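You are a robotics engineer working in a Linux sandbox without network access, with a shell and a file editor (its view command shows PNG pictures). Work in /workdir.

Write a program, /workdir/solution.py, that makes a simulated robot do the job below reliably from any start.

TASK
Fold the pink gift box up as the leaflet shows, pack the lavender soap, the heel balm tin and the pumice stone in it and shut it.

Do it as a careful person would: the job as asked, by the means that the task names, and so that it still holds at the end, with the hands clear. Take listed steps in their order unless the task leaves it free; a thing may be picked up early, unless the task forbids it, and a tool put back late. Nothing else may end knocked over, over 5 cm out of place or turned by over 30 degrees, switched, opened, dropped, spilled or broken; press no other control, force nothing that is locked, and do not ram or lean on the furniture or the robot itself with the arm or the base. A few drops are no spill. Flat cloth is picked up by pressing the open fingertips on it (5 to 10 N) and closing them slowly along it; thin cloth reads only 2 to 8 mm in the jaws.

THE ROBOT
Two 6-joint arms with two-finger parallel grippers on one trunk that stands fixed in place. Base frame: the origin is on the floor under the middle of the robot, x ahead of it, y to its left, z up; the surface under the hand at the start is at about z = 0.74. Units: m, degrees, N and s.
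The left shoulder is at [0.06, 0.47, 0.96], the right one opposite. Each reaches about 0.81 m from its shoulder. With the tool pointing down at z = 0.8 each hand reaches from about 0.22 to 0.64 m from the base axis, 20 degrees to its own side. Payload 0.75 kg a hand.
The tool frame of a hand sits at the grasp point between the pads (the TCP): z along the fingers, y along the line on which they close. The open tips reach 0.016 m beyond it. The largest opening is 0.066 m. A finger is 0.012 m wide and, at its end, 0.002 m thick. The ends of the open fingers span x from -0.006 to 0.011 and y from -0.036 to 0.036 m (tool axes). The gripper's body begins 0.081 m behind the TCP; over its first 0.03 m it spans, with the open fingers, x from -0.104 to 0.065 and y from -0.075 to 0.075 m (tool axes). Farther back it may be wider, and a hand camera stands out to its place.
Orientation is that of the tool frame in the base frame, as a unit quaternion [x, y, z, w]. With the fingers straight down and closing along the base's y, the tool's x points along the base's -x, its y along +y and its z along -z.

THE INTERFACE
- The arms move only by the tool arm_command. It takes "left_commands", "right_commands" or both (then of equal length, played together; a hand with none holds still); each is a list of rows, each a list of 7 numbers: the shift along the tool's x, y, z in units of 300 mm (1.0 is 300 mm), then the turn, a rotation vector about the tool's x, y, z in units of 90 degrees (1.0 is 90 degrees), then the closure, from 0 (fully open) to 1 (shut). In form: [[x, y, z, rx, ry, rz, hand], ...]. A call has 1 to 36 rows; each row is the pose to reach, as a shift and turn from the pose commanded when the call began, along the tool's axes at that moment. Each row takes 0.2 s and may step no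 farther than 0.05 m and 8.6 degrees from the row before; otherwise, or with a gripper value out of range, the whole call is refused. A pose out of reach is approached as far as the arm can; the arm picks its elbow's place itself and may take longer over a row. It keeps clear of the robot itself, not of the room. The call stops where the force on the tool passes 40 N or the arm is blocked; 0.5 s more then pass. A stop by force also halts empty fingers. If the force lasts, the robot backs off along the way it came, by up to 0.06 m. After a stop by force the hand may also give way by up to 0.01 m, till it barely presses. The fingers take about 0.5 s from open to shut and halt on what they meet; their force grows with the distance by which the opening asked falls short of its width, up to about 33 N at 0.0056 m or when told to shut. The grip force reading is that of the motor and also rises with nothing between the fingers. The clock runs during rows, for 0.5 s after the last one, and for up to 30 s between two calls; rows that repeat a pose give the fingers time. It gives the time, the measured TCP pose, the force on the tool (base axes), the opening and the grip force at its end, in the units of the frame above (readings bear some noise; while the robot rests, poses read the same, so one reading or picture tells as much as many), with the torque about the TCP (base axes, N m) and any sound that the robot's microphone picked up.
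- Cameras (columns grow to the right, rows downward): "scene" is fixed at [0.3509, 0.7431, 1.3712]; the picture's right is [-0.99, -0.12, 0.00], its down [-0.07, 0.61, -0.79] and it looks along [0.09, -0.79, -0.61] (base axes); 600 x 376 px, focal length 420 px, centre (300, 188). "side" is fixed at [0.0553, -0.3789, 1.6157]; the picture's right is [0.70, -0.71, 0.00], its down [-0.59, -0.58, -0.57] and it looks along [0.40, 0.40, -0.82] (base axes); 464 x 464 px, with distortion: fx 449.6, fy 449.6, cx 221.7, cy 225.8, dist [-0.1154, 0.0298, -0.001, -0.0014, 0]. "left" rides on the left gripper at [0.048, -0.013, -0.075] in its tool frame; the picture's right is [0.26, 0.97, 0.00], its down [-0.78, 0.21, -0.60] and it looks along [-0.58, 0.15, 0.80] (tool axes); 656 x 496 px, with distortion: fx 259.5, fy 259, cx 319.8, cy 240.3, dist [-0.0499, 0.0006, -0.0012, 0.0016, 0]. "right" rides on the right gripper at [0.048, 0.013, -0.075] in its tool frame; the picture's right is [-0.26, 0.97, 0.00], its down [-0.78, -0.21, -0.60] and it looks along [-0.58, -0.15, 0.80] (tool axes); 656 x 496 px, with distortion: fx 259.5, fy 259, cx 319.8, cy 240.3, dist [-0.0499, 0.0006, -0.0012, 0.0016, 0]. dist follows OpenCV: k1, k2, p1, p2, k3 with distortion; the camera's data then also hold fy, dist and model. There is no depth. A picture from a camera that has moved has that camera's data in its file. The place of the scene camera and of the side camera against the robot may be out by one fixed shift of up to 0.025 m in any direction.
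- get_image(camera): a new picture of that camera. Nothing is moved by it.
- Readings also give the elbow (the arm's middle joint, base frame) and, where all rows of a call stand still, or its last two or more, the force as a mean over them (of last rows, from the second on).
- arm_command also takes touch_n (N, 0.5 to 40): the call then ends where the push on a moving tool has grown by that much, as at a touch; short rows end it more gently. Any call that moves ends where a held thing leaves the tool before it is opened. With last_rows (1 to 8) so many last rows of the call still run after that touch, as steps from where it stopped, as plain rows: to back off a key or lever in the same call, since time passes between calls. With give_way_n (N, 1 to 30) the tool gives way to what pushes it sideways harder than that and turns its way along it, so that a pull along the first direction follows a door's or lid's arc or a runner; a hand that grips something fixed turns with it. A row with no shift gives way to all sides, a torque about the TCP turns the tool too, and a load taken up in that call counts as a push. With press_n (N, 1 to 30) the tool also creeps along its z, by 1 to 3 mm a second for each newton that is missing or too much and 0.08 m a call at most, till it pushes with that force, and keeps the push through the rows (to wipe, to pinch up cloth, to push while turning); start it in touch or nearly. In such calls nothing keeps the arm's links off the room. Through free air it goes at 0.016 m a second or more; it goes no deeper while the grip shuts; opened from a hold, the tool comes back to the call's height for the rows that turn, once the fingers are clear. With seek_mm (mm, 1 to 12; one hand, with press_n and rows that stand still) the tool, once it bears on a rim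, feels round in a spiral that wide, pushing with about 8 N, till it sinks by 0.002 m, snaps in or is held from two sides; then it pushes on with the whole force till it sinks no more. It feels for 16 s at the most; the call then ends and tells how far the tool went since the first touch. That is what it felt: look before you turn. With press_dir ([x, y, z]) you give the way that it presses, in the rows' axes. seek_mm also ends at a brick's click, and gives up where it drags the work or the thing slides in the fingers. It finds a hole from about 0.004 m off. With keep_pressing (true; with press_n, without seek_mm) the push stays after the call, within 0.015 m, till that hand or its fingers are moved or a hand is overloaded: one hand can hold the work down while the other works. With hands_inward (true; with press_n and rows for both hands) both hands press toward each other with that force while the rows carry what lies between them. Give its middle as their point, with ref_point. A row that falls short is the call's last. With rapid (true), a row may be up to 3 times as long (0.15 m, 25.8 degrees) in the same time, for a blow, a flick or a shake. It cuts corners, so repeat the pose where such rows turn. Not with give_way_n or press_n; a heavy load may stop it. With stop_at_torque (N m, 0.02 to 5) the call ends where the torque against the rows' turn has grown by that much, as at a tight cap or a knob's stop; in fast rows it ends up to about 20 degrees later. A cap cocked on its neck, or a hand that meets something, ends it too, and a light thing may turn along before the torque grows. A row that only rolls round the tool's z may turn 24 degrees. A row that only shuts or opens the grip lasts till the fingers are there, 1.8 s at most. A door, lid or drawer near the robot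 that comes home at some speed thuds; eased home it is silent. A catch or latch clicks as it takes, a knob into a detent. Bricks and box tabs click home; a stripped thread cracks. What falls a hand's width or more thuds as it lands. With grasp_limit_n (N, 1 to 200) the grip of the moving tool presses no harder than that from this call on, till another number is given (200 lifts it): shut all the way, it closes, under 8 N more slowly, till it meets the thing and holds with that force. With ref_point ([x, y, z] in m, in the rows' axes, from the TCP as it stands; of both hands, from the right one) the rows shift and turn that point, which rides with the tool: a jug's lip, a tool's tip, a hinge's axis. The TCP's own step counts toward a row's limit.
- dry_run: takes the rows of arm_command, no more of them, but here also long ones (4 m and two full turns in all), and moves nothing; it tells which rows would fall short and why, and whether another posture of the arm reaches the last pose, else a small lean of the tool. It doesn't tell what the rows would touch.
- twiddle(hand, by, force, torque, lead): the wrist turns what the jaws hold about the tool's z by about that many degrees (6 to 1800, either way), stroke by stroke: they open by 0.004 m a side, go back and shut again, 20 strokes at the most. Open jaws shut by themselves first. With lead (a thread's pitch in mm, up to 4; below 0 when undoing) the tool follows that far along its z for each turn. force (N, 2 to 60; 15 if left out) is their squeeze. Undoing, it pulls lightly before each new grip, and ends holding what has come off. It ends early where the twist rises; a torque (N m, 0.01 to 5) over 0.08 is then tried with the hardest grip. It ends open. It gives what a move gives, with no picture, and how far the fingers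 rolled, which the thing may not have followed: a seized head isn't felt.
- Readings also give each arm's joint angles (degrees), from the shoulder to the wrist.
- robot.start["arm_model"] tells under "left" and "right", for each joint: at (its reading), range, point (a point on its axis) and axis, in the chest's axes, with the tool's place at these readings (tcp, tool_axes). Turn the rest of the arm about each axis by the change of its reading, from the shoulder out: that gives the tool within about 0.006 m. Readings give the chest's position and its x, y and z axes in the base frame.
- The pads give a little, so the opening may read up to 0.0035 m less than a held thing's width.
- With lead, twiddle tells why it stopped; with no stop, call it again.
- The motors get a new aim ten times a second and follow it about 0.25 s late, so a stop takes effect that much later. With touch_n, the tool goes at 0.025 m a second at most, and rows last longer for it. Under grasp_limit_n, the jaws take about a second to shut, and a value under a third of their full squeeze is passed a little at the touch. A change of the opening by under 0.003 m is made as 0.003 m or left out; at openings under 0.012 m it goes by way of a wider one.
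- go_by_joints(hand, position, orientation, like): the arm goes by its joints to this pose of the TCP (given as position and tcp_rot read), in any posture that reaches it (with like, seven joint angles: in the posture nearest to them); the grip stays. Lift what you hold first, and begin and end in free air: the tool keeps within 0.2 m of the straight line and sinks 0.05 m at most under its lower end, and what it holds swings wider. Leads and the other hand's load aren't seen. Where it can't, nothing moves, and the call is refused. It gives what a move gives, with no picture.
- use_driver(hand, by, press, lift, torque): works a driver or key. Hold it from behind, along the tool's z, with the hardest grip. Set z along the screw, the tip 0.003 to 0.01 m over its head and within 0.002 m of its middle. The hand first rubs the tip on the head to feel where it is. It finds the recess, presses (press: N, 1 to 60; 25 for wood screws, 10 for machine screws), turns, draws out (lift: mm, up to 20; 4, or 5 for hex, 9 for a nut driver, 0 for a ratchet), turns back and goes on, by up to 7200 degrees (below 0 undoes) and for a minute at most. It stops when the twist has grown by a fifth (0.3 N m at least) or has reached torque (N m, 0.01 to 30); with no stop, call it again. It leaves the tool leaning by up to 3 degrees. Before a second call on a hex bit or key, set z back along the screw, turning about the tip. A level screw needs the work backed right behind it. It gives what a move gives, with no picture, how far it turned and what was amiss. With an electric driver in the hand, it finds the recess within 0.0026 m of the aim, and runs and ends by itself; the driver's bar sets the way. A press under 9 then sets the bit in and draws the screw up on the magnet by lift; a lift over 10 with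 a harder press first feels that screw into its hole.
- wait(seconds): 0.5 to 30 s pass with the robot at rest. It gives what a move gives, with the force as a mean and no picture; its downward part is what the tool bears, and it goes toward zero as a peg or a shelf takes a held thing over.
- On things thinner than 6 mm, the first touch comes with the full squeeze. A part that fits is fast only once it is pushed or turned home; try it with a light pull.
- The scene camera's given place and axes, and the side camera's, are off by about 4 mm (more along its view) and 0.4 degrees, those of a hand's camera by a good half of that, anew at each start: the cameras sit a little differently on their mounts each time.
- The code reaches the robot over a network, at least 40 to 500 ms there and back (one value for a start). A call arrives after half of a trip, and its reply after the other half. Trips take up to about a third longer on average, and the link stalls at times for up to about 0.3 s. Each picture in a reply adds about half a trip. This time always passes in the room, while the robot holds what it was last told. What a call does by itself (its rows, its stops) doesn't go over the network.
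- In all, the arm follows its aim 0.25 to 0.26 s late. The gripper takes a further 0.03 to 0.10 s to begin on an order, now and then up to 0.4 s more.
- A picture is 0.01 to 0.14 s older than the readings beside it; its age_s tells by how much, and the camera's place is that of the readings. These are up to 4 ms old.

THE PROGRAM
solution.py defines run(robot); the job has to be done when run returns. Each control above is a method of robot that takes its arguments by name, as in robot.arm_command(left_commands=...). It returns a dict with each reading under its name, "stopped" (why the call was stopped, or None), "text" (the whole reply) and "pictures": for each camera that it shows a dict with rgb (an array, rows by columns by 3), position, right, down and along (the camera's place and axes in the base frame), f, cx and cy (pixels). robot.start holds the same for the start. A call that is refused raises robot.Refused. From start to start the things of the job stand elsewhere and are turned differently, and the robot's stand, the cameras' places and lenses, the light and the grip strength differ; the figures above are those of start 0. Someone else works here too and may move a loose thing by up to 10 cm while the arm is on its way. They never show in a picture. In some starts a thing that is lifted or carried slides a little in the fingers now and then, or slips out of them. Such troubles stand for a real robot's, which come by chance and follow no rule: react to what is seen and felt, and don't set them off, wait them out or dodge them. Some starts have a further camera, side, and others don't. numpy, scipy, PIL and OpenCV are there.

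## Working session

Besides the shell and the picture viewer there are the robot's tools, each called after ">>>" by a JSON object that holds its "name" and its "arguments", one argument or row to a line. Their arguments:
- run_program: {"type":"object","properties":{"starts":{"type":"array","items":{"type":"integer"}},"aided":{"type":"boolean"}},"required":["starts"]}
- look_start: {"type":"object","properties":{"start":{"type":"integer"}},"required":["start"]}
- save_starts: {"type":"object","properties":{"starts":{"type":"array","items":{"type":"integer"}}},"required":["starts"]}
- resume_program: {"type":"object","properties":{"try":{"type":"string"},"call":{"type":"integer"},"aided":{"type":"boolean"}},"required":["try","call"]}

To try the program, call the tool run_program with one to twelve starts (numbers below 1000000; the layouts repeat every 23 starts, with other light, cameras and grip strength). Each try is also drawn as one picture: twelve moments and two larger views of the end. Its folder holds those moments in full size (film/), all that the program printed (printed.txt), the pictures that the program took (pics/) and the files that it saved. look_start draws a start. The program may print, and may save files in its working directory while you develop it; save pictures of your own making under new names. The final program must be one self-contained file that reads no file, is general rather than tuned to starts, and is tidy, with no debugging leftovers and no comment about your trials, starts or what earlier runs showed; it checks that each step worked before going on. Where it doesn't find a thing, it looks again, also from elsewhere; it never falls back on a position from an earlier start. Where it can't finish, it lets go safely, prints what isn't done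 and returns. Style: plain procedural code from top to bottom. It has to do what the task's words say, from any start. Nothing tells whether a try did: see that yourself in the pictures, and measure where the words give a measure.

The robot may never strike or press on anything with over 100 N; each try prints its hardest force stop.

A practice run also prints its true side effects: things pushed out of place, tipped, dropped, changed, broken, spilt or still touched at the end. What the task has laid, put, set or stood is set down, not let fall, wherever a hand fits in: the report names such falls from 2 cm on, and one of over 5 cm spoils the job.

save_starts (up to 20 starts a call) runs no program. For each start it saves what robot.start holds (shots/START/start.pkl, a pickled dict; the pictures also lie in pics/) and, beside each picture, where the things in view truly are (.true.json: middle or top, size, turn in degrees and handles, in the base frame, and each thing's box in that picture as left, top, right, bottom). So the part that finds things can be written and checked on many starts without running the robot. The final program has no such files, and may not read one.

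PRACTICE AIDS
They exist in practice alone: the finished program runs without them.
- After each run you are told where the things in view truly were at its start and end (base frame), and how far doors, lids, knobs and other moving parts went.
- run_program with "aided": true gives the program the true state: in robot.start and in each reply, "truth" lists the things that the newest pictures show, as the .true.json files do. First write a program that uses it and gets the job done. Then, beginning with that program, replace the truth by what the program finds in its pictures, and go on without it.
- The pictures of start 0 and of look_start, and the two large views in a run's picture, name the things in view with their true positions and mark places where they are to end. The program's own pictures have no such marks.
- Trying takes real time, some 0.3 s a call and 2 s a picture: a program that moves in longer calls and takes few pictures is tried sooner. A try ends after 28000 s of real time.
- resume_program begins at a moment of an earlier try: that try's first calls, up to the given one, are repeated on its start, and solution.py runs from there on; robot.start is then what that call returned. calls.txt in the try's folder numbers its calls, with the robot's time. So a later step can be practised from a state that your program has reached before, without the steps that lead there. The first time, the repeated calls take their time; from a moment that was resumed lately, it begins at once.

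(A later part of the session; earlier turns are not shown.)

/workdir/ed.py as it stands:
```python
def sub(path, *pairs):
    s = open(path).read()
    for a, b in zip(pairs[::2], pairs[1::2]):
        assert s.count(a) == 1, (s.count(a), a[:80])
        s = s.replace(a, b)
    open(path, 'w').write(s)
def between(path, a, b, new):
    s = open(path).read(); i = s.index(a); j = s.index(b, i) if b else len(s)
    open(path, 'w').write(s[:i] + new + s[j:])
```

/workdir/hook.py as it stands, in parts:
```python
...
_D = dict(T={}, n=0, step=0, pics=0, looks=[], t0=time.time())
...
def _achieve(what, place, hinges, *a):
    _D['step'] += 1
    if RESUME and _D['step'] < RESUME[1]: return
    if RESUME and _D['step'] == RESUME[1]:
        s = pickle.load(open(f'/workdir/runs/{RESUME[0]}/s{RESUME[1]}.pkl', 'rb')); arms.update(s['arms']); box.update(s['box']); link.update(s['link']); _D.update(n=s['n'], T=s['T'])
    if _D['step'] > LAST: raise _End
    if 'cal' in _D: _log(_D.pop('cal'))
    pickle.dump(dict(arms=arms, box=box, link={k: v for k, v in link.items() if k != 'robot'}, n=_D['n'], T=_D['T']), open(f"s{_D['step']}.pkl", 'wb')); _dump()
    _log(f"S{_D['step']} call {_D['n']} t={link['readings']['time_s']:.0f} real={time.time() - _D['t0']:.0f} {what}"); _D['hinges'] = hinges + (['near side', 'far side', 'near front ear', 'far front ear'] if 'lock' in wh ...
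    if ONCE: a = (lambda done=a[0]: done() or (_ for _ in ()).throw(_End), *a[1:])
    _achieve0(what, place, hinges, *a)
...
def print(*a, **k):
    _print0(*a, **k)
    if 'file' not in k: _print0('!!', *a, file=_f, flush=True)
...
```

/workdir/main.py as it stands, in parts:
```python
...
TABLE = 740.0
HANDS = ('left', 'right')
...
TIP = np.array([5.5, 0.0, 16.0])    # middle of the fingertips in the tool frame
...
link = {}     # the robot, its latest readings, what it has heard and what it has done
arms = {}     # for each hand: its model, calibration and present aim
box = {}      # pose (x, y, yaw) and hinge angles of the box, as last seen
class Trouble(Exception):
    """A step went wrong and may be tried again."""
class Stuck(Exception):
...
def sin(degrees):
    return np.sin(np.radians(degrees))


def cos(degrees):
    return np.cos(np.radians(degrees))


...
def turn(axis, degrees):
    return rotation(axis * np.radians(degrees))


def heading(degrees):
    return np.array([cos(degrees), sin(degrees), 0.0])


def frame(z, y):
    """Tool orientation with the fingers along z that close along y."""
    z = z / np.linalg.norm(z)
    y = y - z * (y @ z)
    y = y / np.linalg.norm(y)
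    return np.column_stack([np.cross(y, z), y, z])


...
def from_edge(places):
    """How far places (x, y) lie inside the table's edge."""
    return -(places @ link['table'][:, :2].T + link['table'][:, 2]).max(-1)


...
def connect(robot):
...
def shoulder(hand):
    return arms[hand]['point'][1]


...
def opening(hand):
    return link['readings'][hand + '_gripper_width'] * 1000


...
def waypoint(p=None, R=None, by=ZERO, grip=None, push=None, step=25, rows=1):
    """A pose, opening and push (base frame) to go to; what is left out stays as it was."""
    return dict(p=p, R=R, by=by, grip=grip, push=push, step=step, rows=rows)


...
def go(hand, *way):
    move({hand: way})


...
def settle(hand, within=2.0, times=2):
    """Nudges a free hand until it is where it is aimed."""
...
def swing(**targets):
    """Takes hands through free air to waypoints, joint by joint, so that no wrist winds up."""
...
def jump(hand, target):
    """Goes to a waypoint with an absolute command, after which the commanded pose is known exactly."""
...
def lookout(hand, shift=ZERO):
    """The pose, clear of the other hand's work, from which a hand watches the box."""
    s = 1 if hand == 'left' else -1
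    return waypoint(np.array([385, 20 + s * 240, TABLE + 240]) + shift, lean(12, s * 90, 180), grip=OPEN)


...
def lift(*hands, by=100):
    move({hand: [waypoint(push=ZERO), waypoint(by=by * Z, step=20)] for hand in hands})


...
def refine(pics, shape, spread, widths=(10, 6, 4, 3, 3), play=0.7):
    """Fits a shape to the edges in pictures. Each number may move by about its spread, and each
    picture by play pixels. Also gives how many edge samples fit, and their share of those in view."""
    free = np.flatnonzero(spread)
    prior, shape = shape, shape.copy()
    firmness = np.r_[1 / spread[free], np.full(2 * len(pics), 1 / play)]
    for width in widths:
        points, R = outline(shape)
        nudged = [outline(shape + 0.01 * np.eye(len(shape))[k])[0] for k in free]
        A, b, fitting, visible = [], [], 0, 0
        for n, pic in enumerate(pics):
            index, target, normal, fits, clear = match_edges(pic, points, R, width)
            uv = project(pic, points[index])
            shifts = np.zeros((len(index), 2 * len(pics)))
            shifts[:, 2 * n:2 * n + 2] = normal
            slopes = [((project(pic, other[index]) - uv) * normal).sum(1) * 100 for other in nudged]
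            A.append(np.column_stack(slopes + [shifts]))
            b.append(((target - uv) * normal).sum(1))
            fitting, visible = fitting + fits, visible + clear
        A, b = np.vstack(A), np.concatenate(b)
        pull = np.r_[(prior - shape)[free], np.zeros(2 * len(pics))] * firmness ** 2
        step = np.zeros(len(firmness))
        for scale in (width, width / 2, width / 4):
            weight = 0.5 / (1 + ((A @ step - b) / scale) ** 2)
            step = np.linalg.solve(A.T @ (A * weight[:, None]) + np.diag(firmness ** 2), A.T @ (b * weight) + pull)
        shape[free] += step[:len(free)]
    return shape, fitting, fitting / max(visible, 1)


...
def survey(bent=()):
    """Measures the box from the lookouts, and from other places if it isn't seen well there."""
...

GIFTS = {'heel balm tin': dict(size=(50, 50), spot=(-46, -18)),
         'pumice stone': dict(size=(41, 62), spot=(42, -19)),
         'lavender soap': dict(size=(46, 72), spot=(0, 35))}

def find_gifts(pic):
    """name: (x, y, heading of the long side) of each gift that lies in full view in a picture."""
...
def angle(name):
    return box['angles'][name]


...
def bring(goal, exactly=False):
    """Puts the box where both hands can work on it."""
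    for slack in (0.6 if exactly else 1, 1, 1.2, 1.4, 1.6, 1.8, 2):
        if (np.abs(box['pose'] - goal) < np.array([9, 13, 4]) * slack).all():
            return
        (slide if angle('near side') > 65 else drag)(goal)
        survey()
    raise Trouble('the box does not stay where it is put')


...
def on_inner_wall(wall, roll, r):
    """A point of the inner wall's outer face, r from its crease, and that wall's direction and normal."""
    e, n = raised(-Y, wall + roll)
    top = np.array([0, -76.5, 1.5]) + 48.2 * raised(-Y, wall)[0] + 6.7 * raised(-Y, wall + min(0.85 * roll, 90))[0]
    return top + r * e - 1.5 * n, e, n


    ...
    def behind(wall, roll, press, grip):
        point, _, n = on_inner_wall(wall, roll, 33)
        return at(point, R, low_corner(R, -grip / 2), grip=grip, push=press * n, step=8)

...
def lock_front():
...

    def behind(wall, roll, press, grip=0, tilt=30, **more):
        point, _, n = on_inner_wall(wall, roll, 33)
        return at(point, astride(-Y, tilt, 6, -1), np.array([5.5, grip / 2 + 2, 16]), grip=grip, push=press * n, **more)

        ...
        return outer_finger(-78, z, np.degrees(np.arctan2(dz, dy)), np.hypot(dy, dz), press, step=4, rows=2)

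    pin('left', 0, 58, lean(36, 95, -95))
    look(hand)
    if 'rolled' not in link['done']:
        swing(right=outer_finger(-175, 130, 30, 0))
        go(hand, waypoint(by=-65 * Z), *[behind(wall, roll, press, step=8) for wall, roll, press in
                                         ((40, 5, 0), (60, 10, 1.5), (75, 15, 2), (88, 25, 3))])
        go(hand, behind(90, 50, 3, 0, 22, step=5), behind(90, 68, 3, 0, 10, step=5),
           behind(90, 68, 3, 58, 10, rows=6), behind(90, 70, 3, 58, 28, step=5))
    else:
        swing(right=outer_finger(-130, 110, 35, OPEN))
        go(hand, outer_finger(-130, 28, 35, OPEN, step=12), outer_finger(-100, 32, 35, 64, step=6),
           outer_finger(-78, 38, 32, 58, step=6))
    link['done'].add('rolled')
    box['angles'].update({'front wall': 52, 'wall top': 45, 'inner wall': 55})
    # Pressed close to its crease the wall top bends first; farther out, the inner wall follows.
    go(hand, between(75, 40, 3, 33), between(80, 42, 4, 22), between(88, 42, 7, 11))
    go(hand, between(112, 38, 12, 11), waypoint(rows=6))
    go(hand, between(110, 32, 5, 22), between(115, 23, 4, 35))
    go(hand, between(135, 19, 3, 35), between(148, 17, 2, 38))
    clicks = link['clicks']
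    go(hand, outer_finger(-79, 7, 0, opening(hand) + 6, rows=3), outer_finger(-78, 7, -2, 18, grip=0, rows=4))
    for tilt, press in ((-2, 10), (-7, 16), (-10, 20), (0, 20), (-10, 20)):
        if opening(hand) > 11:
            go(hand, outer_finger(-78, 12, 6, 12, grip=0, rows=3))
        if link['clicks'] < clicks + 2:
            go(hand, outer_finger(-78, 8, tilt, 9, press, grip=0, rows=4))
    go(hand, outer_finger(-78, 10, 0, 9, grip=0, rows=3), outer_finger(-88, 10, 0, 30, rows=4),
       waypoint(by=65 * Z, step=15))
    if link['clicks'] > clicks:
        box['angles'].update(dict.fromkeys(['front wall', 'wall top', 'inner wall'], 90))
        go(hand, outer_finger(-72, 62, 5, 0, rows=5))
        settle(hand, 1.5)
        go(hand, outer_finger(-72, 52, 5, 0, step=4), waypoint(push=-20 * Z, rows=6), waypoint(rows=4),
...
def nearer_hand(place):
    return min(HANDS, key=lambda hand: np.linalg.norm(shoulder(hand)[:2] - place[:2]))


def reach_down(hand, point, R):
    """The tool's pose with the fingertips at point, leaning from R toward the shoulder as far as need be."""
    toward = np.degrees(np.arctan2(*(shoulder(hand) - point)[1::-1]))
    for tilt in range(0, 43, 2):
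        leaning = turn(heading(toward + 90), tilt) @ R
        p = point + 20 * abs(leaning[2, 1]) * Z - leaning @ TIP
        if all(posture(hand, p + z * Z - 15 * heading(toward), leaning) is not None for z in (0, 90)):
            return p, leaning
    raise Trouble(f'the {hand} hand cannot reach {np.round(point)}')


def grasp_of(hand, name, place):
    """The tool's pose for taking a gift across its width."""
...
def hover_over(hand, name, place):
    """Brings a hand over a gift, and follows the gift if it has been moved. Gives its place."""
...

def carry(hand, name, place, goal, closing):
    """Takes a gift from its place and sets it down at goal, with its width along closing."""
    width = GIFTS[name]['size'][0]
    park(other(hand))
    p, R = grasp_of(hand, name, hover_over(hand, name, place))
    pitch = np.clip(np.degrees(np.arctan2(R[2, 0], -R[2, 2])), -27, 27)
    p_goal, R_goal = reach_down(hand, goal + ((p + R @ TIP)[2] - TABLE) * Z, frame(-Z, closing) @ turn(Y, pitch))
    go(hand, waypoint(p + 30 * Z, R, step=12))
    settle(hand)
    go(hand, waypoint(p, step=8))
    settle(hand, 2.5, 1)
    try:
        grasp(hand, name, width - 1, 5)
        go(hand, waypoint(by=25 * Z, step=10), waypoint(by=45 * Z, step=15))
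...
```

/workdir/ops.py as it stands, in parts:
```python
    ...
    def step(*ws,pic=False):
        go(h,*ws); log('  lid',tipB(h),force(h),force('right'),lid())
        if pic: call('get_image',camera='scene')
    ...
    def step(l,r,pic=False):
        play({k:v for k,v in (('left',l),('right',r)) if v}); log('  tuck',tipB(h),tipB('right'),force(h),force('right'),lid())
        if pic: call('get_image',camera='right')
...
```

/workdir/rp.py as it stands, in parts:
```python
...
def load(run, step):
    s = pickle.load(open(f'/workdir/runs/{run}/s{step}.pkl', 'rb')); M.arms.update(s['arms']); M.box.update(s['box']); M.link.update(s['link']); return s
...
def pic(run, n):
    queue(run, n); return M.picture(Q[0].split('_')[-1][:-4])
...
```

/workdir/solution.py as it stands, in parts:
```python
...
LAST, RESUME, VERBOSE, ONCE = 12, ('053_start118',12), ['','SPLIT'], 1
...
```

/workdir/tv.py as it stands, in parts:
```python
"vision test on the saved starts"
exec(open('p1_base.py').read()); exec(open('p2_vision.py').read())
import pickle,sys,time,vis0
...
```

View /workdir/v/a.png

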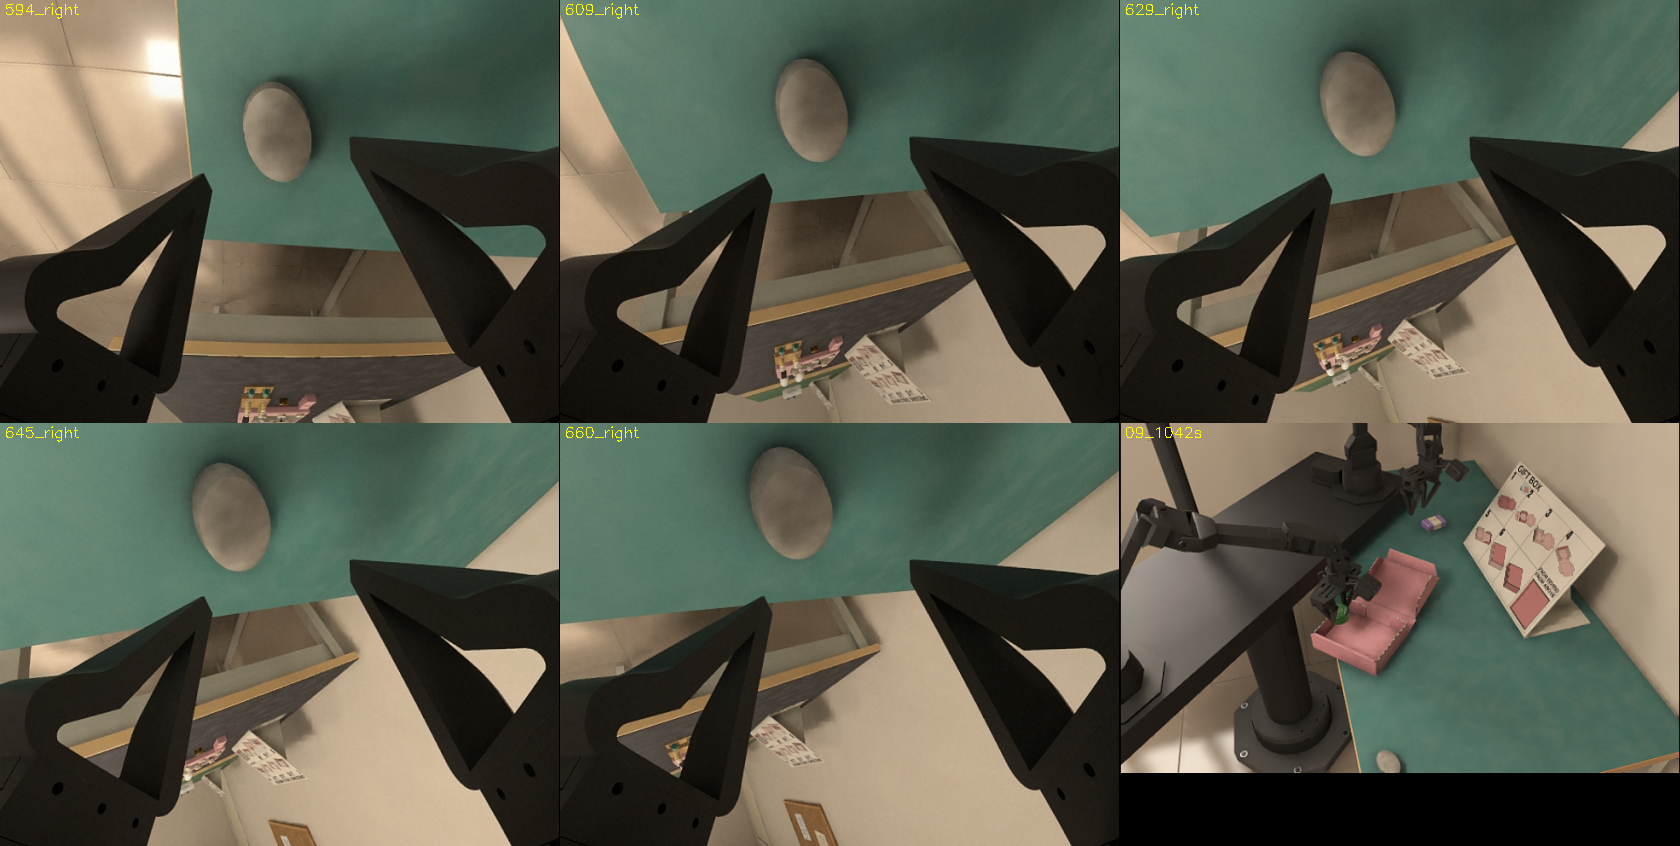

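```bash
cd /workdir && cat > t7.py <<'EOF'
from rp import *
load('053_start118', 12); M.box['pose']=np.array([390,-20,0.])
for n in (565,570,590,594,604,605,609,624,625,629,641,645,656,660,670):
    g = M.find_gifts(pic('052_start118', n)).get('pumice stone')
    if g is None: print(n, None); continue
    try:
        p,R = M.grasp_of('right','pumice stone',g); print(n, g, 'tilt', np.round(np.degrees(np.arccos(-R[2,2]))), 'z axis', R[:,2].round(2)*10)
    except Exception as e: print(n,g,e)
EOF
python3 t7.py; cat runs/052_start118/printed.txt; echo; grep -n "" runs/052_start118/calls.txt | sed -n 572,612p | cut -d: -f2 | tr '\n' ';'; echo; for d in runs/0{47,48,49,50,51,53}*; do [ -f $d/log.txt ] && awk '/^S[0-9]+ .*packing the pum/{p=1;next} /^S[0-9]/{p=0} p' $d/log.txt | grep -E "grasp|gifts" | tail -2 | sed 's/  */ /g; s/.*pumi/pumi/; s/ lave.*//; s/ heel.*//; s/.*carry.grasp//' | tr '\n' ' ' | cut -c1-150 | sed "s|^|$(basename $d) |"; done
```

```text
565 [ 616.5 -286.   157.4] tilt 2.0 z axis [  0.3   0.1 -10. ]
570 None
590 [ 616.2 -285.5  156.5] tilt 2.0 z axis [  0.3   0.1 -10. ]
594 [ 623.  -284.9  155. ] tilt 4.0 z axis [  0.7   0.2 -10. ]
604 [ 677.5 -267.6  156.2] tilt 20.0 z axis [ 3.3  1.1 -9.4]
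605 [ 677.6 -267.9  157.9] tilt 20.0 z axis [ 3.3  1.1 -9.4]
609 [ 679.9 -268.5  155.4] tilt 20.0 z axis [ 3.3  1.1 -9.4]
624 [ 696.9 -235.5  158. ] tilt 28.0 z axis [ 4.4  1.6 -8.8]
625 [ 696.9 -235.5  157.9] tilt 28.0 z axis [ 4.4  1.6 -8.8]
629 [ 698.9 -235.9  156.1] tilt 30.0 z axis [ 4.7  1.7 -8.7]
641 [ 705.5 -222.2  165. ] tilt 34.0 z axis [ 5.2  2.  -8.3]
645 [ 707.2 -222.9  162.4] tilt 34.0 z axis [ 5.2  2.  -8.3]
656 [ 715.7 -209.9  172.1] tilt 38.0 z axis [ 5.7  2.3 -7.9]
660 [ 716.2 -210.8  172.5] tilt 38.0 z axis [ 5.7  2.3 -7.9]
670 [ 725.5 -196.5 -180. ] the right hand cannot reach [ 725. -196.  748.]
packing the pumice stone: the fingers missed the pumice stone
packing the pumice stone: the fingers missed the pumice stone
packing the pumice stone: the fingers missed the pumice stone
packing the pumice stone: the fingers missed the pumice stone
packing the pumice stone: the fingers missed the pumice stone
Stopped at: packing the pumice stone. Not done: packing the gifts, shutting the box

572 1082.2 s arm_command;573 1086.6 s arm_command;574 1087.8 s arm_command;575 1088.1 s get_image;576 1090.7 s arm_command;577 1091.6 s arm_command;578 1092.8 s arm_command;579 1094.3 s arm_command;580 1096.9 s arm_command;581 1098.0 s arm_command;582 1100.0 s arm_command;583 1101.5 s arm_command;584 1105.5 s arm_command;585 1108.7 s arm_command;586 1109.7 s go_by_joints;587 1110.7 s go_by_joints;588 1110.9 s get_image;589 1111.3 s get_image;590 1111.7 s get_image;591 1112.2 s get_image;592 1113.8 s arm_command;593 1118.7 s arm_command;594 1119.8 s arm_command;595 1120.1 s get_image;596 1123.1 s arm_command;597 1124.7 s arm_command;598 1125.7 s arm_command;599 1128.5 s arm_command;600 1130.3 s arm_command;601 1131.8 s arm_command;602 1135.8 s arm_command;603 1139.0 s arm_command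;604 1139.2 s get_image;605 1139.6 s get_image;606 1140.0 s get_image;607 1140.6 s get_image;608 1142.1 s arm_command;609 1147.2 s arm_command;610 1148.4 s arm_command;611 1148.6 s get_image;612 1151.4 s arm_command;
047_start0  . 444 pack_gifts/pack r tip [ 40.1 -20.9 9.9] err [-1.8 -1.7 -0.1] F [-4. -5.9 7.6] w=39.4/33 [377. -40. 0.]  . 445 pack_gifts/pack r tip [ 41.9 -18.
047_start10  . 429 pack_gifts/pack r tip [ 41. -18.8 10.5] err [-1. 0.2 0.5] F [-3. -2.9 6.5] w=39.4/33 [383. -42. 0.]  . 430 pack_gifts/pack r tip [ 41.2 -18.2 1
047_start11  . 453 pack_gifts/pack r tip [ 42.2 -20.5 9.9] err [ 0.1 -1.4 -0.1] F [-5.9 -7.8 5.7] w=39.7/21 [377. -38. 1.]  . 454 pack_gifts/pack r tip [ 41.1 -18
047_start12  . 469 pack_gifts/pack r tip [ 41.8 -18.9 10.4] err [-0.3 0.2 0.4] F [-4. -5.4 6.1] w=39.7/24 [378. -45. 0.]  . 470 pack_gifts/pack r tip [ 40.6 -17.2
047_start14  . 478 pack_gifts/pack r tip [ 41.4 -20.1 9.3] err [-0.6 -1. -0.6] F [-5.8 -6.3 4.7] w=39.4/30 [377. -36. 0.]  . 479 pack_gifts/pack r tip [ 41.5 -19.
047_start15  . 459 pack_gifts/pack r tip [ 42.5 -19.8 10.3] err [ 0.4 -0.7 0.4] F [0.5 0.6 7.3] w=39.6/30 [378. -38. 0.]  . 460 pack_gifts/pack r tip [ 43.6 -19.4
047_start16  . 457 pack_gifts/pack r tip [ 41.5 -19.4 12.3] err [-0.5 -0.3 2.3] F [-1.3 -0.8 7.5] w=39.2/34 [375. -36. 1.]  . 458 pack_gifts/pack r tip [ 42.6 -18
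047_start4  . 495 pack_gifts/back_off r tip [ 0.2 -180.6 224.2] err [0. 0. 0.] F [2.4 0.9 0.8] w=66.0/0 [385. -37. 0.] pumice stone. Not done: packing the gifts,
047_start6  . 464 pack_gifts/pack r tip [ 39.6 -19.4 9.8] err [-2.3 -0.4 -0.2] F [-2.5 -2.3 5.4] w=39.5/24 [384. -39. 1.]  . 465 pack_gifts/pack r tip [ 41.2 -16
047_start7  . 487 pack_gifts/pack r tip [ 41.2 -20.5 11.5] err [-0.7 -1.5 1.4] F [-3.3 -3.8 6.6] w=39.4/33 [380. -42. 0.]  . 488 pack_gifts/pack r tip [ 41.9 -19
047_start8  . 460 pack_gifts/pack r tip [ 42.5 -21.1 9.3] err [ 0.5 -2. -0.6] F [4. 4. 7.6] w=39.6/23 [378. -32. 1.]  . 461 pack_gifts/pack r tip [ 42.7 -19.4 11
047_start9  . 463 pack_gifts/pack r tip [ 41.5 -19.7 11.7] err [-0.3 -0.8 1.6] F [ 0.2 -0.2 8.3] w=39.4/28 [386. -43. 1.]  . 464 pack_gifts/pack r tip [ 41.7 -17
050_start17 pumi [ 1.1 -3.1 0.6]  r tip [ -20.3 -200.9 7.7] err [ 0.6 -0.5 -0.3] F [ 1. -1. 2.3] w=39.2/30 [380. -35. 2.] 
050_start18 pumi [-2.9 -1.4 1.2]  r tip [ -3.1 -219.3 5.9] err [-0.1 0.7 -2.1] F [-0.4 0.1 2.9] w=39.5/34 [380. -35. 1.] 
050_start3 pumi [-3.7 -1.2 -2.7]  r tip [ 231.1 -254.8 5.1] err [-1.1 0.5 -3.4] F [-6.5 -2.3 3.5] w=39.6/21 [383. -31. 1.] 
051_start42 pumi [-1.6 3.4 1.1]  r tip [ -56.2 -281.7 7. ] err [-0.8 -1.6 -1. ] F [1.2 0.7 1.3] w=39.2/33 [384. -38. 0.] 
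051_start43 pumi [-10.4 0.1 -0.2]  r tip [ -59.9 -287.2 7.9] err [ 0.2 -0.2 -0.1] F [1.5 0.5 3.5] w=39.2/33 [389. -38. 1.] 
051_start45 pumi [2.1 2.6 3. ]  r tip [ -12.8 -241.6 8. ] err [-0.3 -0.5 0. ] F [-0.6 1.4 4.4] w=39.4/24 [382. -42. 1.] 
051_start47 pumi [11.4 2.3 -0.2]  r tip [ -21.6 -213.4 7. ] err [-0.6 -0.4 -0.9] F [-2. -0.9 4.8] w=39.4/33 [372. -41. 1.] 
051_start48 pumi [-0.6 1.6 2.3]  r tip [ -43.1 -218.9 7.8] err [-0.3 1.2 -0.2] F [0.3 0.3 5. ] w=39.3/34 [384. -39. 1.] 
051_start49 pumi [-4.2 -1.2 0.5]  r tip [ 226.6 -253.6 5.8] err [-0.9 -0.3 -2.7] F [1.4 1.6 1. ] w=39.5/33 [386. -31. 1.] 
051_start50 pumi [-4.6 -1.3 -0.6]  r tip [ -86.3 -263.4 8.2] err [-0.9 -0.5 0.2] F [2.3 2.2 5.2] w=39.4/30 [386. -38. 0.] 
051_start51 pumi [-5.4 3.3 2.6]  r tip [ -72.8 -178.7 7.2] err [ 0.8 -0.4 -0.8] F [2.2 0.6 6.7] w=39.6/21 [386. -43. 0.] 
051_start53 pumi [2.6 2.1 2.4]  r tip [ 79. -223. 5.9] err [-2.4 -0.7 -2.1] F [3.2 2. 5.1] w=39.4/29 [378. -40. 1.] 
051_start59 pumi [1.2 2.7 1.7]  r tip [ -78.5 -245.9 8.2] err [0.1 0. 0.2] F [-1.3 -0.4 3.7] w=39.3/32 [379. -38. 1.] 
051_start61 pumi [0.1 1. 0.2]  r tip [ -24.2 -243. 7.5] err [-0.5 -0.4 -0.5] F [ 0.1 -0.2 2.5] w=39.5/33 [379. -38. 1.] 
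053_start131 pumi [ 0.2 -1.6 1.2]  r tip [ 76. -181.9 6.1] err [-0.5 -1.3 -1.9] F [-1.3 -0.6 3.2] w=39.5/28 [378. -37. 2.] 
```

```bash
cd /workdir && cat > t8.py <<'EOF'
import pickle, json, glob, numpy as np, main as M
np.set_printoptions(linewidth=200, suppress=True, precision=0)
class Rb: pass
for s in range(23):
    r = Rb(); r.start = pickle.load(open(f'shots/{s}/start.pkl', 'rb')); M.connect(r)
    T = {}
    for f in glob.glob(f'shots/{s}/pics/*.true.json'):
        d = json.load(open(f)); d = d if isinstance(d, list) else d.get('things', d)
        for t in d: T[t['name']] = t
    out = []
    for n in M.GIFTS:
        if n not in T: continue
        p = np.array(T[n]['centre']) * 1000; h = M.nearer_hand(p); d = p[:2] - M.shoulder(h)[:2]
        out.append(f"{n[:4]} {p[:2]} {h[0]} r={np.linalg.norm(d):.0f} d={(T[n]['yaw'] - np.degrees(np.arctan2(d[1], d[0])) + 90) % 180 - 90:.0f}")
    print(s, ' | '.join(out))
EOF
python3 t8.py; grep -h -B3 -A3 "not where it was" runs/0{4,5}*/log.txt | grep -E "^S|!!" | sort | uniq -c
```

```text
0 heel [ 539. -236.] r r=533 d=36 | pumi [ 375. -272.] r r=372 d=50 | lave [ 637. -223.] r r=628 d=64
1 heel [ 440. -279.] r r=425 d=-83 | pumi [ 351. -256.] r r=361 d=73 | lave [ 556. -244.] r r=545 d=70
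2 heel [ 438. -270.] r r=428 d=45 | pumi [ 342. -262.] r r=350 d=25 | lave [ 524. -271.] r r=505 d=42
3 heel [581. -33.] r r=680 d=-88 | pumi [ 543. -108.] r r=604 d=-76 | lave [598.  68.] l r=672 d=22
4 heel [ 441. -274.] r r=428 d=84 | pumi [ 301. -301.] r r=294 d=17 | lave [ 517. -238.] r r=513 d=73
5 heel [ 433. -281.] r r=418 d=32 | pumi [ 312. -223.] r r=353 d=72 | lave [ 567. -251.] r r=552 d=34
6 heel [ 452. -240.] r r=454 d=43 | pumi [ 298. -241.] r r=330 d=63 | lave [ 606. -235.] r r=594 d=-83
7 heel [ 338. -222.] r r=372 d=58 | pumi [ 458. -264.] r r=448 d=86 | lave [ 531. -369.] r r=482 d=-71
8 heel [ 436. -294.] r r=415 d=71 | pumi [ 364. -290.] r r=353 d=59 | lave [ 522. -252.] r r=511 d=59
9 heel [ 511. -264.] r r=496 d=89 | pumi [ 349. -249.] r r=364 d=30 | lave [ 631. -236.] r r=617 d=-77
10 heel [ 494. -282.] r r=473 d=-88 | pumi [ 357. -305.] r r=340 d=38 | lave [ 584. -234.] r r=575 d=43
11 heel [ 437. -299.] r r=414 d=86 | pumi [ 340. -331.] r r=313 d=69 | lave [ 553. -231.] r r=548 d=-87
12 heel [ 437. -275.] r r=424 d=61 | pumi [ 358. -294.] r r=346 d=40 | lave [ 536. -320.] r r=499 d=-84
13 heel [ 441. -303.] r r=416 d=64 | pumi [ 304. -288.] r r=304 d=46 | lave [ 549. -254.] r r=534 d=44
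14 heel [ 486. -278.] r r=467 d=69 | pumi [ 404. -253.] r r=407 d=69 | lave [ 563. -291.] r r=534 d=56
15 heel [ 436. -279.] r r=422 d=58 | pumi [ 356. -284.] r r=349 d=68 | lave [ 518. -230.] r r=517 d=-86
16 heel [ 535. -245.] r r=526 d=-85 | pumi [ 458. -216.] r r=472 d=53 | lave [ 624. -249.] r r=606 d=65
17 heel [ 493. -271.] r r=477 d=88 | pumi [ 361. -238.] r r=380 d=29 | lave [ 587. -311.] r r=551 d=73
18 heel [ 561. -229.] r r=556 d=84 | pumi [ 378. -257.] r r=383 d=63 | lave [ 497. -349.] r r=453 d=-87
19 heel [ 487. -266.] r r=473 d=76 | pumi [ 327. -323.] r r=305 d=74 | lave [ 604. -228.] r r=595 d=61
20 heel [ 464. -224.] r r=473 d=26 | pumi [ 335. -326.] r r=311 d=26 | lave [ 550. -282.] r r=525 d=87
21 heel [574. 221.] l r=571 d=-23 | pumi [503. -48.] r r=612 d=-82 | lave [659. 107.] l r=700 d=10
22 heel [ 478. -222.] r r=486 d=62 | pumi [ 372. -285.] r r=363 d=34 | lave [ 577. -302.] r r=544 d=-81
```

```bash
cd /workdir && mkdir -p old/v4 && cp p1_base.py p2_vision.py p3_ops.py main.py old/v4/ && python3 - <<'EOF'
from ed import *
sub('p2_vision.py', """        shape[free] += step[:len(free)]
""", """        shape[free] += step[:len(free)]
        shape[6:] = np.clip(shape[6:], prior[6:] - 10, prior[6:] + 10)
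""")
sub('p3_ops.py', "(slide if angle('near side') > 65 else drag)(goal)", "(slide if angle('near side') > 50 else drag)(goal)",
"""    def behind(wall, roll, press, grip=0, tilt=30, **more):
        point, _, n = on_inner_wall(wall, roll, 33)
""", """    def behind(wall, roll, press, grip=0, tilt=30, r=33, **more):
        point, _, n = on_inner_wall(wall, roll, r)
""",
"""        go(hand, behind(90, 50, 3, 0, 22, step=5), behind(90, 68, 3, 0, 10, step=5),
           behind(90, 68, 3, 58, 10, rows=6), behind(90, 70, 3, 58, 28, step=5))
""", """        go(hand, behind(90, 50, 3, 0, 22, step=5), behind(90, 68, 3, 0, 10, step=5), behind(90, 68, 3, 0, 10, 27),
           behind(90, 68, 3, 58, 10, 26, rows=9), behind(90, 70, 3, 58, 28, 28, step=5))
""",
"""grip=0, rows=4))
    for tilt, press in ((-2, 10)""", """grip=0, rows=4))
    if opening(hand) < 4:
        link['done'].discard('rolled')
        raise Trouble('the inner wall has sprung back')
    for tilt, press in ((-2, 10)""",
"""    for tilt in range(0, 43, 2):
        leaning = turn(heading(toward + 90), tilt) @ R
        p = point + 20 * abs(leaning[2, 1]) * Z - leaning @ TIP
""", """    for tilt in range(0, 53, 2):
        leaning = turn(heading(toward + 90), tilt) @ R
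        p = point + max(30 * abs(leaning[2, 1]) - 7, 0) * Z - leaning @ TIP
""",
'''def carry(hand, name, place, goal, closing):''', '''def draw_near(hand, place):
    """Slides a gift toward the shoulder under the shut fingertips. Gives its new place."""
    ends = place[:2] + np.array([70 * heading(a)[:2] for a in range(0, 360, 10)])
    end = min(ends[from_edge(ends) > 50], key=lambda end: np.linalg.norm(end - shoulder(hand)[:2]))
    top = np.r_[place[:2], TABLE + 24]
    p, R = reach_down(hand, top, frame(-Z, np.cross(Z, top - shoulder(hand))))
    swing(**{hand: waypoint(p + 50 * Z, R, grip=0)})
    go(hand, waypoint(p + 12 * Z, step=12))
    settle(hand)
    go(hand, waypoint(p, step=4), waypoint(push=-5 * Z, rows=2), waypoint(by=np.r_[end - place[:2], 0], step=8))
    lift(hand, by=70)
    return np.r_[end, place[2]]


def carry(hand, name, place, goal, closing):''',
"""    p, R = grasp_of(hand, name, hover_over(hand, name, place))
""", """    place = hover_over(hand, name, place)
    p, R = grasp_of(hand, name, place)
    if abs(R[2, 1]) > sin(GIFTS[name]['slant']) or R[2, 2] > -cos(41):
        p, R = grasp_of(hand, name, hover_over(hand, name, draw_near(hand, place)))
""")
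sub('p2_vision.py', """GIFTS = {'heel balm tin': dict(size=(50, 50), spot=(-46, -18)),
         'pumice stone': dict(size=(41, 62), spot=(42, -19)),
         'lavender soap': dict(size=(46, 72), spot=(0, 35))}""",
"""# Each gift's width and length, its spot in the box, and how far off level the fingers may close on it.
GIFTS = {'heel balm tin': dict(size=(50, 50), spot=(-46, -18), slant=22),
         'pumice stone': dict(size=(41, 62), spot=(42, -19), slant=15),
         'lavender soap': dict(size=(46, 72), spot=(0, 35), slant=18)}""")
sub('hook.py', """    if _D['step'] > LAST: raise _End
""", """        if len(RESUME) > 2:    # state of the arms from another try; the robot stands at the lookouts
            s = pickle.load(open(f'/workdir/runs/{RESUME[2]}/s{RESUME[3]}.pkl', 'rb')); arms.update(s['arms']); link.update(scene=s['link']['scene'], table=s['link']['table'])
            for h in HANDS: jump(h, lookout(h))
            survey()
    if _D['step'] > LAST: raise _End
""")
EOF
grep -E "^S(19|2[0-3])" runs/051_start49/log.txt; sed -n 612,640p runs/052_start118/calls.txt | tr '\n' ';'
```

```text
S19 call 565 t=964 real=1586 starting the crease of the back wall
S20 call 584 t=1002 real=1642 packing the heel balm tin
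S21 call 606 t=1028 real=1676 packing the pumice stone
S22 call 631 t=1057 real=1717 packing the lavender soap
S23 call 663 t=1104 real=1773 shutting the lid
612 1151.4 s arm_command;613 1152.9 s arm_command;614 1155.3 s arm_command;615 1157.1 s arm_command;616 1158.6 s arm_command;617 1162.4 s arm_command;618 1165.6 s arm_command;619 1165.8 s get_image;620 1166.2 s get_image;621 1166.6 s get_image;622 1167.1 s get_image;623 1168.7 s arm_command;624 1173.9 s arm_command;625 1175.0 s arm_command;626 1175.3 s get_image;627 1178.0 s arm_command;628 1179.6 s arm_command;629 1182.1 s arm_command;630 1183.9 s arm_command;631 1185.5 s arm_command;632 1189.5 s arm_command;633 1192.7 s arm_command;634 1192.9 s get_image;635 1193.3 s get_image;636 1193.7 s get_image;637 1195.5 s arm_command;638 1197.0 s arm_command;
```

```bash
cd /workdir && python3 - <<'EOF'
from ed import *
sub('p3_ops.py', """    end = min(ends[from_edge(ends) > 50], key=lambda end: np.linalg.norm(end - shoulder(hand)[:2]))
""", """    end = min(ends, key=lambda end: np.linalg.norm(end - shoulder(hand)[:2]) - 5 * min(from_edge(end), 50))
""")
EOF
./mk 99 "('051_start49',21,'053_start118',12)" "['']" 0
```

```text
(no output)
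```

>>> {"name": "resume_program", "arguments": {
  "try": "052_start118",
  "call": 621,
  "aided": true
}}

```text
start 118: the program ran to its end; ended at 1354 s after 100 calls; force stops 0; side effects: none; picture: runs/057_start118/film.png
truly, at the start (base frame, m): pink gift box middle [0.343, 0.138, 0.741], turned 72.0 degrees; lavender soap middle [0.598, 0.068, 0.752], turned -15.0 degrees; pink gift box inside top [0.342, 0.138, 0.743], turned 72.0 degrees; heel balm tin middle [0.581, -0.033, 0.752], turned -48.0 degrees; pumice stone middle [0.543, -0.108, 0.751], turned -39.0 degrees; pink gift box right side middle [0.379, 0.248, 0.741], turned to 0.0 degrees (shut 90.0, open 0.0); pink gift box right back ear middle [0.284, 0.279, 0.741], turned to 0.0 degrees (shut 90.0, open 0.0); pink gift box right front ear middle [0.476, 0.216, 0.741], turned to -0.0 degrees (shut 90.0, open 0.0); pink gift box back wall middle [0.247, 0.169, 0.741], turned to -0.0 degrees (shut 90.0, open 0.0); pink gift box front wall middle [0.439, 0.106, 0.741], turned to -0.0 degrees (shut 90.0, open 0.0); pink gift box left front ear middle [0.405, -0.004, 0.741], turned to -0.0 degrees (shut 90.0, open 0.0); pink gift box wall top middle [0.465, 0.098, 0.741], turned to -0.0 degrees (shut 90.0, open 0.0); pink gift box right lid wing middle [0.186, 0.3, 0.741], turned to 0.0 degrees (shut 90.0, open 0.0); pink gift box left side middle [0.307, 0.028, 0.741], turned to 0.0 degrees (shut 90.0, open 0.0); pink gift box inner wall middle [0.491, 0.09, 0.741], turned to -0.0 degrees (shut 90.0, open 0.0); pink gift box lid middle [0.157, 0.199, 0.741], turned to -0.0 degrees (shut 90.0, open 0.0)
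truly, at the end (base frame, m): pink gift box middle [0.382, -0.018, 0.741], turned 1.0 degrees; lavender soap middle [0.382, 0.018, 0.755], turned -180.0 degrees; pink gift box inside top [0.382, -0.016, 0.743], turned 1.0 degrees; heel balm tin middle [0.337, -0.036, 0.755], turned -61.0 degrees; pumice stone middle [0.434, -0.045, 0.754], turned 9.0 degrees; pink gift box wall top middle [0.383, -0.092, 0.79], turned to 86.9 degrees (shut 90.0, open 0.0); pink gift box front wall middle [0.383, -0.095, 0.766], turned to 89.4 degrees (shut 90.0, open 0.0); pink gift box inner wall middle [0.383, -0.088, 0.766], turned to 92.2 degrees (shut 90.0, open 0.0); pink gift box lid flap middle [0.383, -0.083, 0.767], turned to 85.9 degrees (shut 90.0, open 0.0); pink gift box right front ear middle [0.445, -0.091, 0.766], turned to 89.6 degrees (shut 90.0, open 0.0); pink gift box left front ear middle [0.321, -0.092, 0.765], turned to 89.6 degrees (shut 90.0, open 0.0); pink gift box lid middle [0.382, -0.011, 0.788], turned to 93.8 degrees (shut 90.0, open 0.0); pink gift box back wall middle [0.381, 0.059, 0.766], turned to 87.4 degrees (shut 90.0, open 0.0); pink gift box right back ear middle [0.446, 0.056, 0.766], turned to 89.4 degrees (shut 90.0, open 0.0); pink gift box left back ear middle [0.317, 0.055, 0.765], turned to 89.4 degrees (shut 90.0, open 0.0); pink gift box right lid wing middle [0.47, -0.013, 0.77], turned to 87.8 degrees (shut 90.0, open 0.0)
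truly, parts that move: pink gift box right side turns from 90 (shut) to 0 (open) degrees: 0 at the start, 0 to 142 on the way, 89.7 at the end; pink gift box right back ear turns from 90 (shut) to 0 (open) degrees: 0 at the start, -16.3 to 146.2 on the way, 89.4 at the end; pink gift box right front ear turns from 90 (shut) to 0 (open) degrees: -0 at the start, -16.4 to 148.1 on the way, 89.6 at the end; pink gift box back wall turns from 90 (shut) to 0 (open) degrees: -0 at the start, -1.7 to 90.5 on the way, 87.4 at the end; pink gift box front wall turns from 90 (shut) to 0 (open) degrees: -0 at the start, -0 to 90.6 on the way, 89.4 at the end; pink gift box left front ear turns from 90 (shut) to 0 (open) degrees: -0 at the start, -33.9 to 148 on the way, 89.6 at the end; pink gift box wall top turns from 90 (shut) to 0 (open) degrees: -0 at the start, -0 to 97.5 on the way, 86.9 at the end; pink gift box right lid wing turns from 90 (shut) to 0 (open) degrees: 0 at the start, 0 to 165.3 on the way, 87.8 at the end
The box is folded, packed and shut.
```

```bash
cd /workdir && ./S 057_start118 21 'draw_near|carry|grasp' 130 | head -40; ./L 057 170 | grep -E "^===|!!|STOP|^END|Error"
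```

```text
S21 call 612 t=1170 real=1493 packing the pumice stone
 gifts 4 right pumi [-7.4 -1.8 -0.7]
.616 hover_over r [331.8 -185 60.7] [1.3 -3.4 0.7] [3.2 1.1 2.5] w=65.8/0 [384 -30 1]
 gifts 5 right pumi [-5.9 -2.4 0.3]
.619 swing r [331.6 -180 71.6] [-0.5 2.1 -2.4] [8.3 3.6 -2.8] w=0.0/26 [384 -30 1]
.620 r [332.2 -179 36.6] [0.1 3.1 0.6] [-4.1 -1.6 2.6] w=0.0/25 [384 -30 1]
.621 settle r [331 -184 34.7] [-0.8 -1.9 -1.3] [-5.6 -2.3 -1.8] w=0.0/26 [384 -30 1]
.622 settle r [333 -183.5 36] [0.9 -1.3 -0] [-3.8 -1.7 -1] w=0.0/26 [384 -30 1]
.623 r [266.1 -205 22.4] [0.1 0.6 -1.6] [9.7 3 0.4] w=0.0/25 [384 -30 1]
.624 lift r [265.1 -205.2 92.7] [-1 0.4 -1.3] [-1.3 -1.6 -4.3] w=0.0/25 [384 -30 1]
.626 hover_over r [265.1 -204.4 58.1] [-1.1 1.1 0.1] [2.6 0.3 2.7] w=65.8/0 [384 -30 1]
 gifts 6 right pumi [-4.6 -2 -0.8]
.628 r [264.8 -204.7 36.5] [-1.3 -0.5 -1.5] [-2.4 -1.3 2.7] w=65.8/0 [384 -30 1]
.629 settle r [265.7 -204.6 36.7] [-0.4 -0.3 -1.3] [-14.5 -6.1 1.3] w=65.8/0 [384 -30 1]
.630 r [268.9 -203.8 10.1] [2.5 0.5 2.1] [3.8 1.4 2.3] w=65.8/0 [384 -30 1]
.631 settle r [264 -205.5 4.1] [-2 -1.2 -3.9] [11.4 4.9 -2.5] w=65.8/0 [384 -30 1]
.632 r [263.1 -204.5 3.7] [-2.9 -0.2 -4.3] [12.6 6.3 -0.5] w=40.9/33 [384 -30 1]
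.633 r [266.2 -203.5 74.7] [0.2 0.8 -3.3] [-1.1 0.6 -4.5] w=40.9/33 [384 -30 1]
.634 swing r [40.9 -17 81.3] [-1.1 1.9 -1.7] [7.1 10.2 -1.7] w=40.9/33 [384 -30 1]
.637 r [42.4 -17.6 64.8] [-0.2 2.4 1.8] [0.6 1.8 2.8] w=40.9/33 [384 -30 1]
.638 settle r [43.9 -20.4 62.4] [1.4 -0.4 -0.6] [-0.3 -0.8 1.7] w=40.9/33 [384 -30 1]
.639 r [44.2 -21.3 9.2] [1.7 -1.3 -0.8] [0.2 0.1 4.1] w=40.9/33 [384 -30 1]
.640 r [44.3 -21.1 100.5] [1.8 -1 -0.5] [-0.5 -0.5 -4] w=66.1/0 [384 -30 1]
 2 survey [382.7 -30.4 0.4] [-1.3 -0.4 -0.6] 385/0.96 fbe=93(84)
=== 057_start118
!! The box is folded, packed and shut.
END t=1352 real=1719 fw=89 wt=87 iw=92 bw=87 lid=94 flap=86 ns=90 nfe=90 nbe=89 nw=93 fs=90 ffe=90 fbe=89 fw=88 heel [-44.1 -17.5 15] pumi [52.8 -26.8 14] lave [1.1 36.4 
```

```bash
cd /workdir && python3 - <<'EOF'
from ed import *
sub('p2_vision.py', "spot=(-46, -18)", "spot=(-44, -18)", "spot=(42, -19)", "spot=(37, -19)")
EOF
./mk 12 "('053_start118',12,'053_start118',12)" "['']" 0
```

```text
(no output)
```

>>> {"name": "resume_program", "arguments": {
  "try": "053_start118",
  "call": 420,
  "aided": true
}}

```text
start 118: the program ran to its end; ended at 852 s after 38 calls; force stops 0; side effects: none; picture: runs/058_start118/film.png
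truly, at the start (base frame, m): pink gift box middle [0.343, 0.138, 0.741], turned 72.0 degrees; lavender soap middle [0.598, 0.068, 0.752], turned -15.0 degrees; pink gift box inside top [0.342, 0.138, 0.743], turned 72.0 degrees; heel balm tin middle [0.581, -0.033, 0.752], turned -48.0 degrees; pumice stone middle [0.543, -0.108, 0.751], turned -39.0 degrees; pink gift box right side middle [0.379, 0.248, 0.741], turned to 0.0 degrees (shut 90.0, open 0.0); pink gift box right back ear middle [0.284, 0.279, 0.741], turned to 0.0 degrees (shut 90.0, open 0.0); pink gift box right front ear middle [0.476, 0.216, 0.741], turned to -0.0 degrees (shut 90.0, open 0.0); pink gift box back wall middle [0.247, 0.169, 0.741], turned to -0.0 degrees (shut 90.0, open 0.0); pink gift box front wall middle [0.439, 0.106, 0.741], turned to -0.0 degrees (shut 90.0, open 0.0); pink gift box left front ear middle [0.405, -0.004, 0.741], turned to -0.0 degrees (shut 90.0, open 0.0); pink gift box wall top middle [0.465, 0.098, 0.741], turned to -0.0 degrees (shut 90.0, open 0.0); pink gift box right lid wing middle [0.186, 0.3, 0.741], turned to 0.0 degrees (shut 90.0, open 0.0); pink gift box left side middle [0.307, 0.028, 0.741], turned to 0.0 degrees (shut 90.0, open 0.0); pink gift box inner wall middle [0.491, 0.09, 0.741], turned to -0.0 degrees (shut 90.0, open 0.0); pink gift box lid middle [0.157, 0.199, 0.741], turned to -0.0 degrees (shut 90.0, open 0.0)
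truly, at the end (base frame, m): pink gift box middle [0.396, 0.029, 0.741], turned 1.0 degrees; lavender soap middle [0.304, 0.517, 0.752], turned 62.0 degrees; pink gift box inside top [0.396, 0.03, 0.743], turned 1.0 degrees; heel balm tin middle [0.564, -0.221, 0.752], turned -62.0 degrees; pumice stone middle [0.624, -0.289, 0.751], turned -26.0 degrees; pink gift box lid middle [0.393, 0.225, 0.744], turned to -0.8 degrees (shut 90.0, open 0.0); pink gift box lid flap middle [0.392, 0.316, 0.745], turned to 0.1 degrees (shut 90.0, open 0.0); pink gift box left lid wing middle [0.288, 0.227, 0.744], turned to 1.3 degrees (shut 90.0, open 0.0); pink gift box wall top middle [0.397, -0.045, 0.79], turned to 89.9 degrees (shut 90.0, open 0.0); pink gift box right lid wing middle [0.498, 0.229, 0.744], turned to 1.3 degrees (shut 90.0, open 0.0); pink gift box left back ear middle [0.33, 0.103, 0.765], turned to 85.4 degrees (shut 90.0, open 0.0); pink gift box back wall middle [0.394, 0.13, 0.742], turned to 1.5 degrees (shut 90.0, open 0.0); pink gift box front wall middle [0.397, -0.048, 0.766], turned to 89.4 degrees (shut 90.0, open 0.0); pink gift box right back ear middle [0.46, 0.105, 0.766], turned to 84.4 degrees (shut 90.0, open 0.0); pink gift box inner wall middle [0.397, -0.041, 0.766], turned to 89.2 degrees (shut 90.0, open 0.0); pink gift box left front ear middle [0.335, -0.046, 0.766], turned to 89.6 degrees (shut 90.0, open 0.0)
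truly, parts that move: pink gift box right side turns from 90 (shut) to 0 (open) degrees: 0 at the start, 0 to 90 on the way, 89.2 at the end; pink gift box right back ear turns from 90 (shut) to 0 (open) degrees: 0 at the start, 0 to 84.6 on the way, 84.4 at the end; pink gift box right front ear turns from 90 (shut) to 0 (open) degrees: -0 at the start, -0 to 132.5 on the way, 89.6 at the end; pink gift box back wall turns from 90 (shut) to 0 (open) degrees: -0 at the start, -0 to 1.6 on the way, 1.5 at the end; pink gift box front wall turns from 90 (shut) to 0 (open) degrees: -0 at the start, -0 to 94 on the way, 89.4 at the end; pink gift box left front ear turns from 90 (shut) to 0 (open) degrees: -0 at the start, -0 to 122 on the way, 89.6 at the end; pink gift box wall top turns from 90 (shut) to 0 (open) degrees: -0 at the start, -0.5 to 96.8 on the way, 89.9 at the end; pink gift box right lid wing turns from 90 (shut) to 0 (open) degrees: 0 at the start, 0 to 1.3 on the way, 1.3 at the end
```

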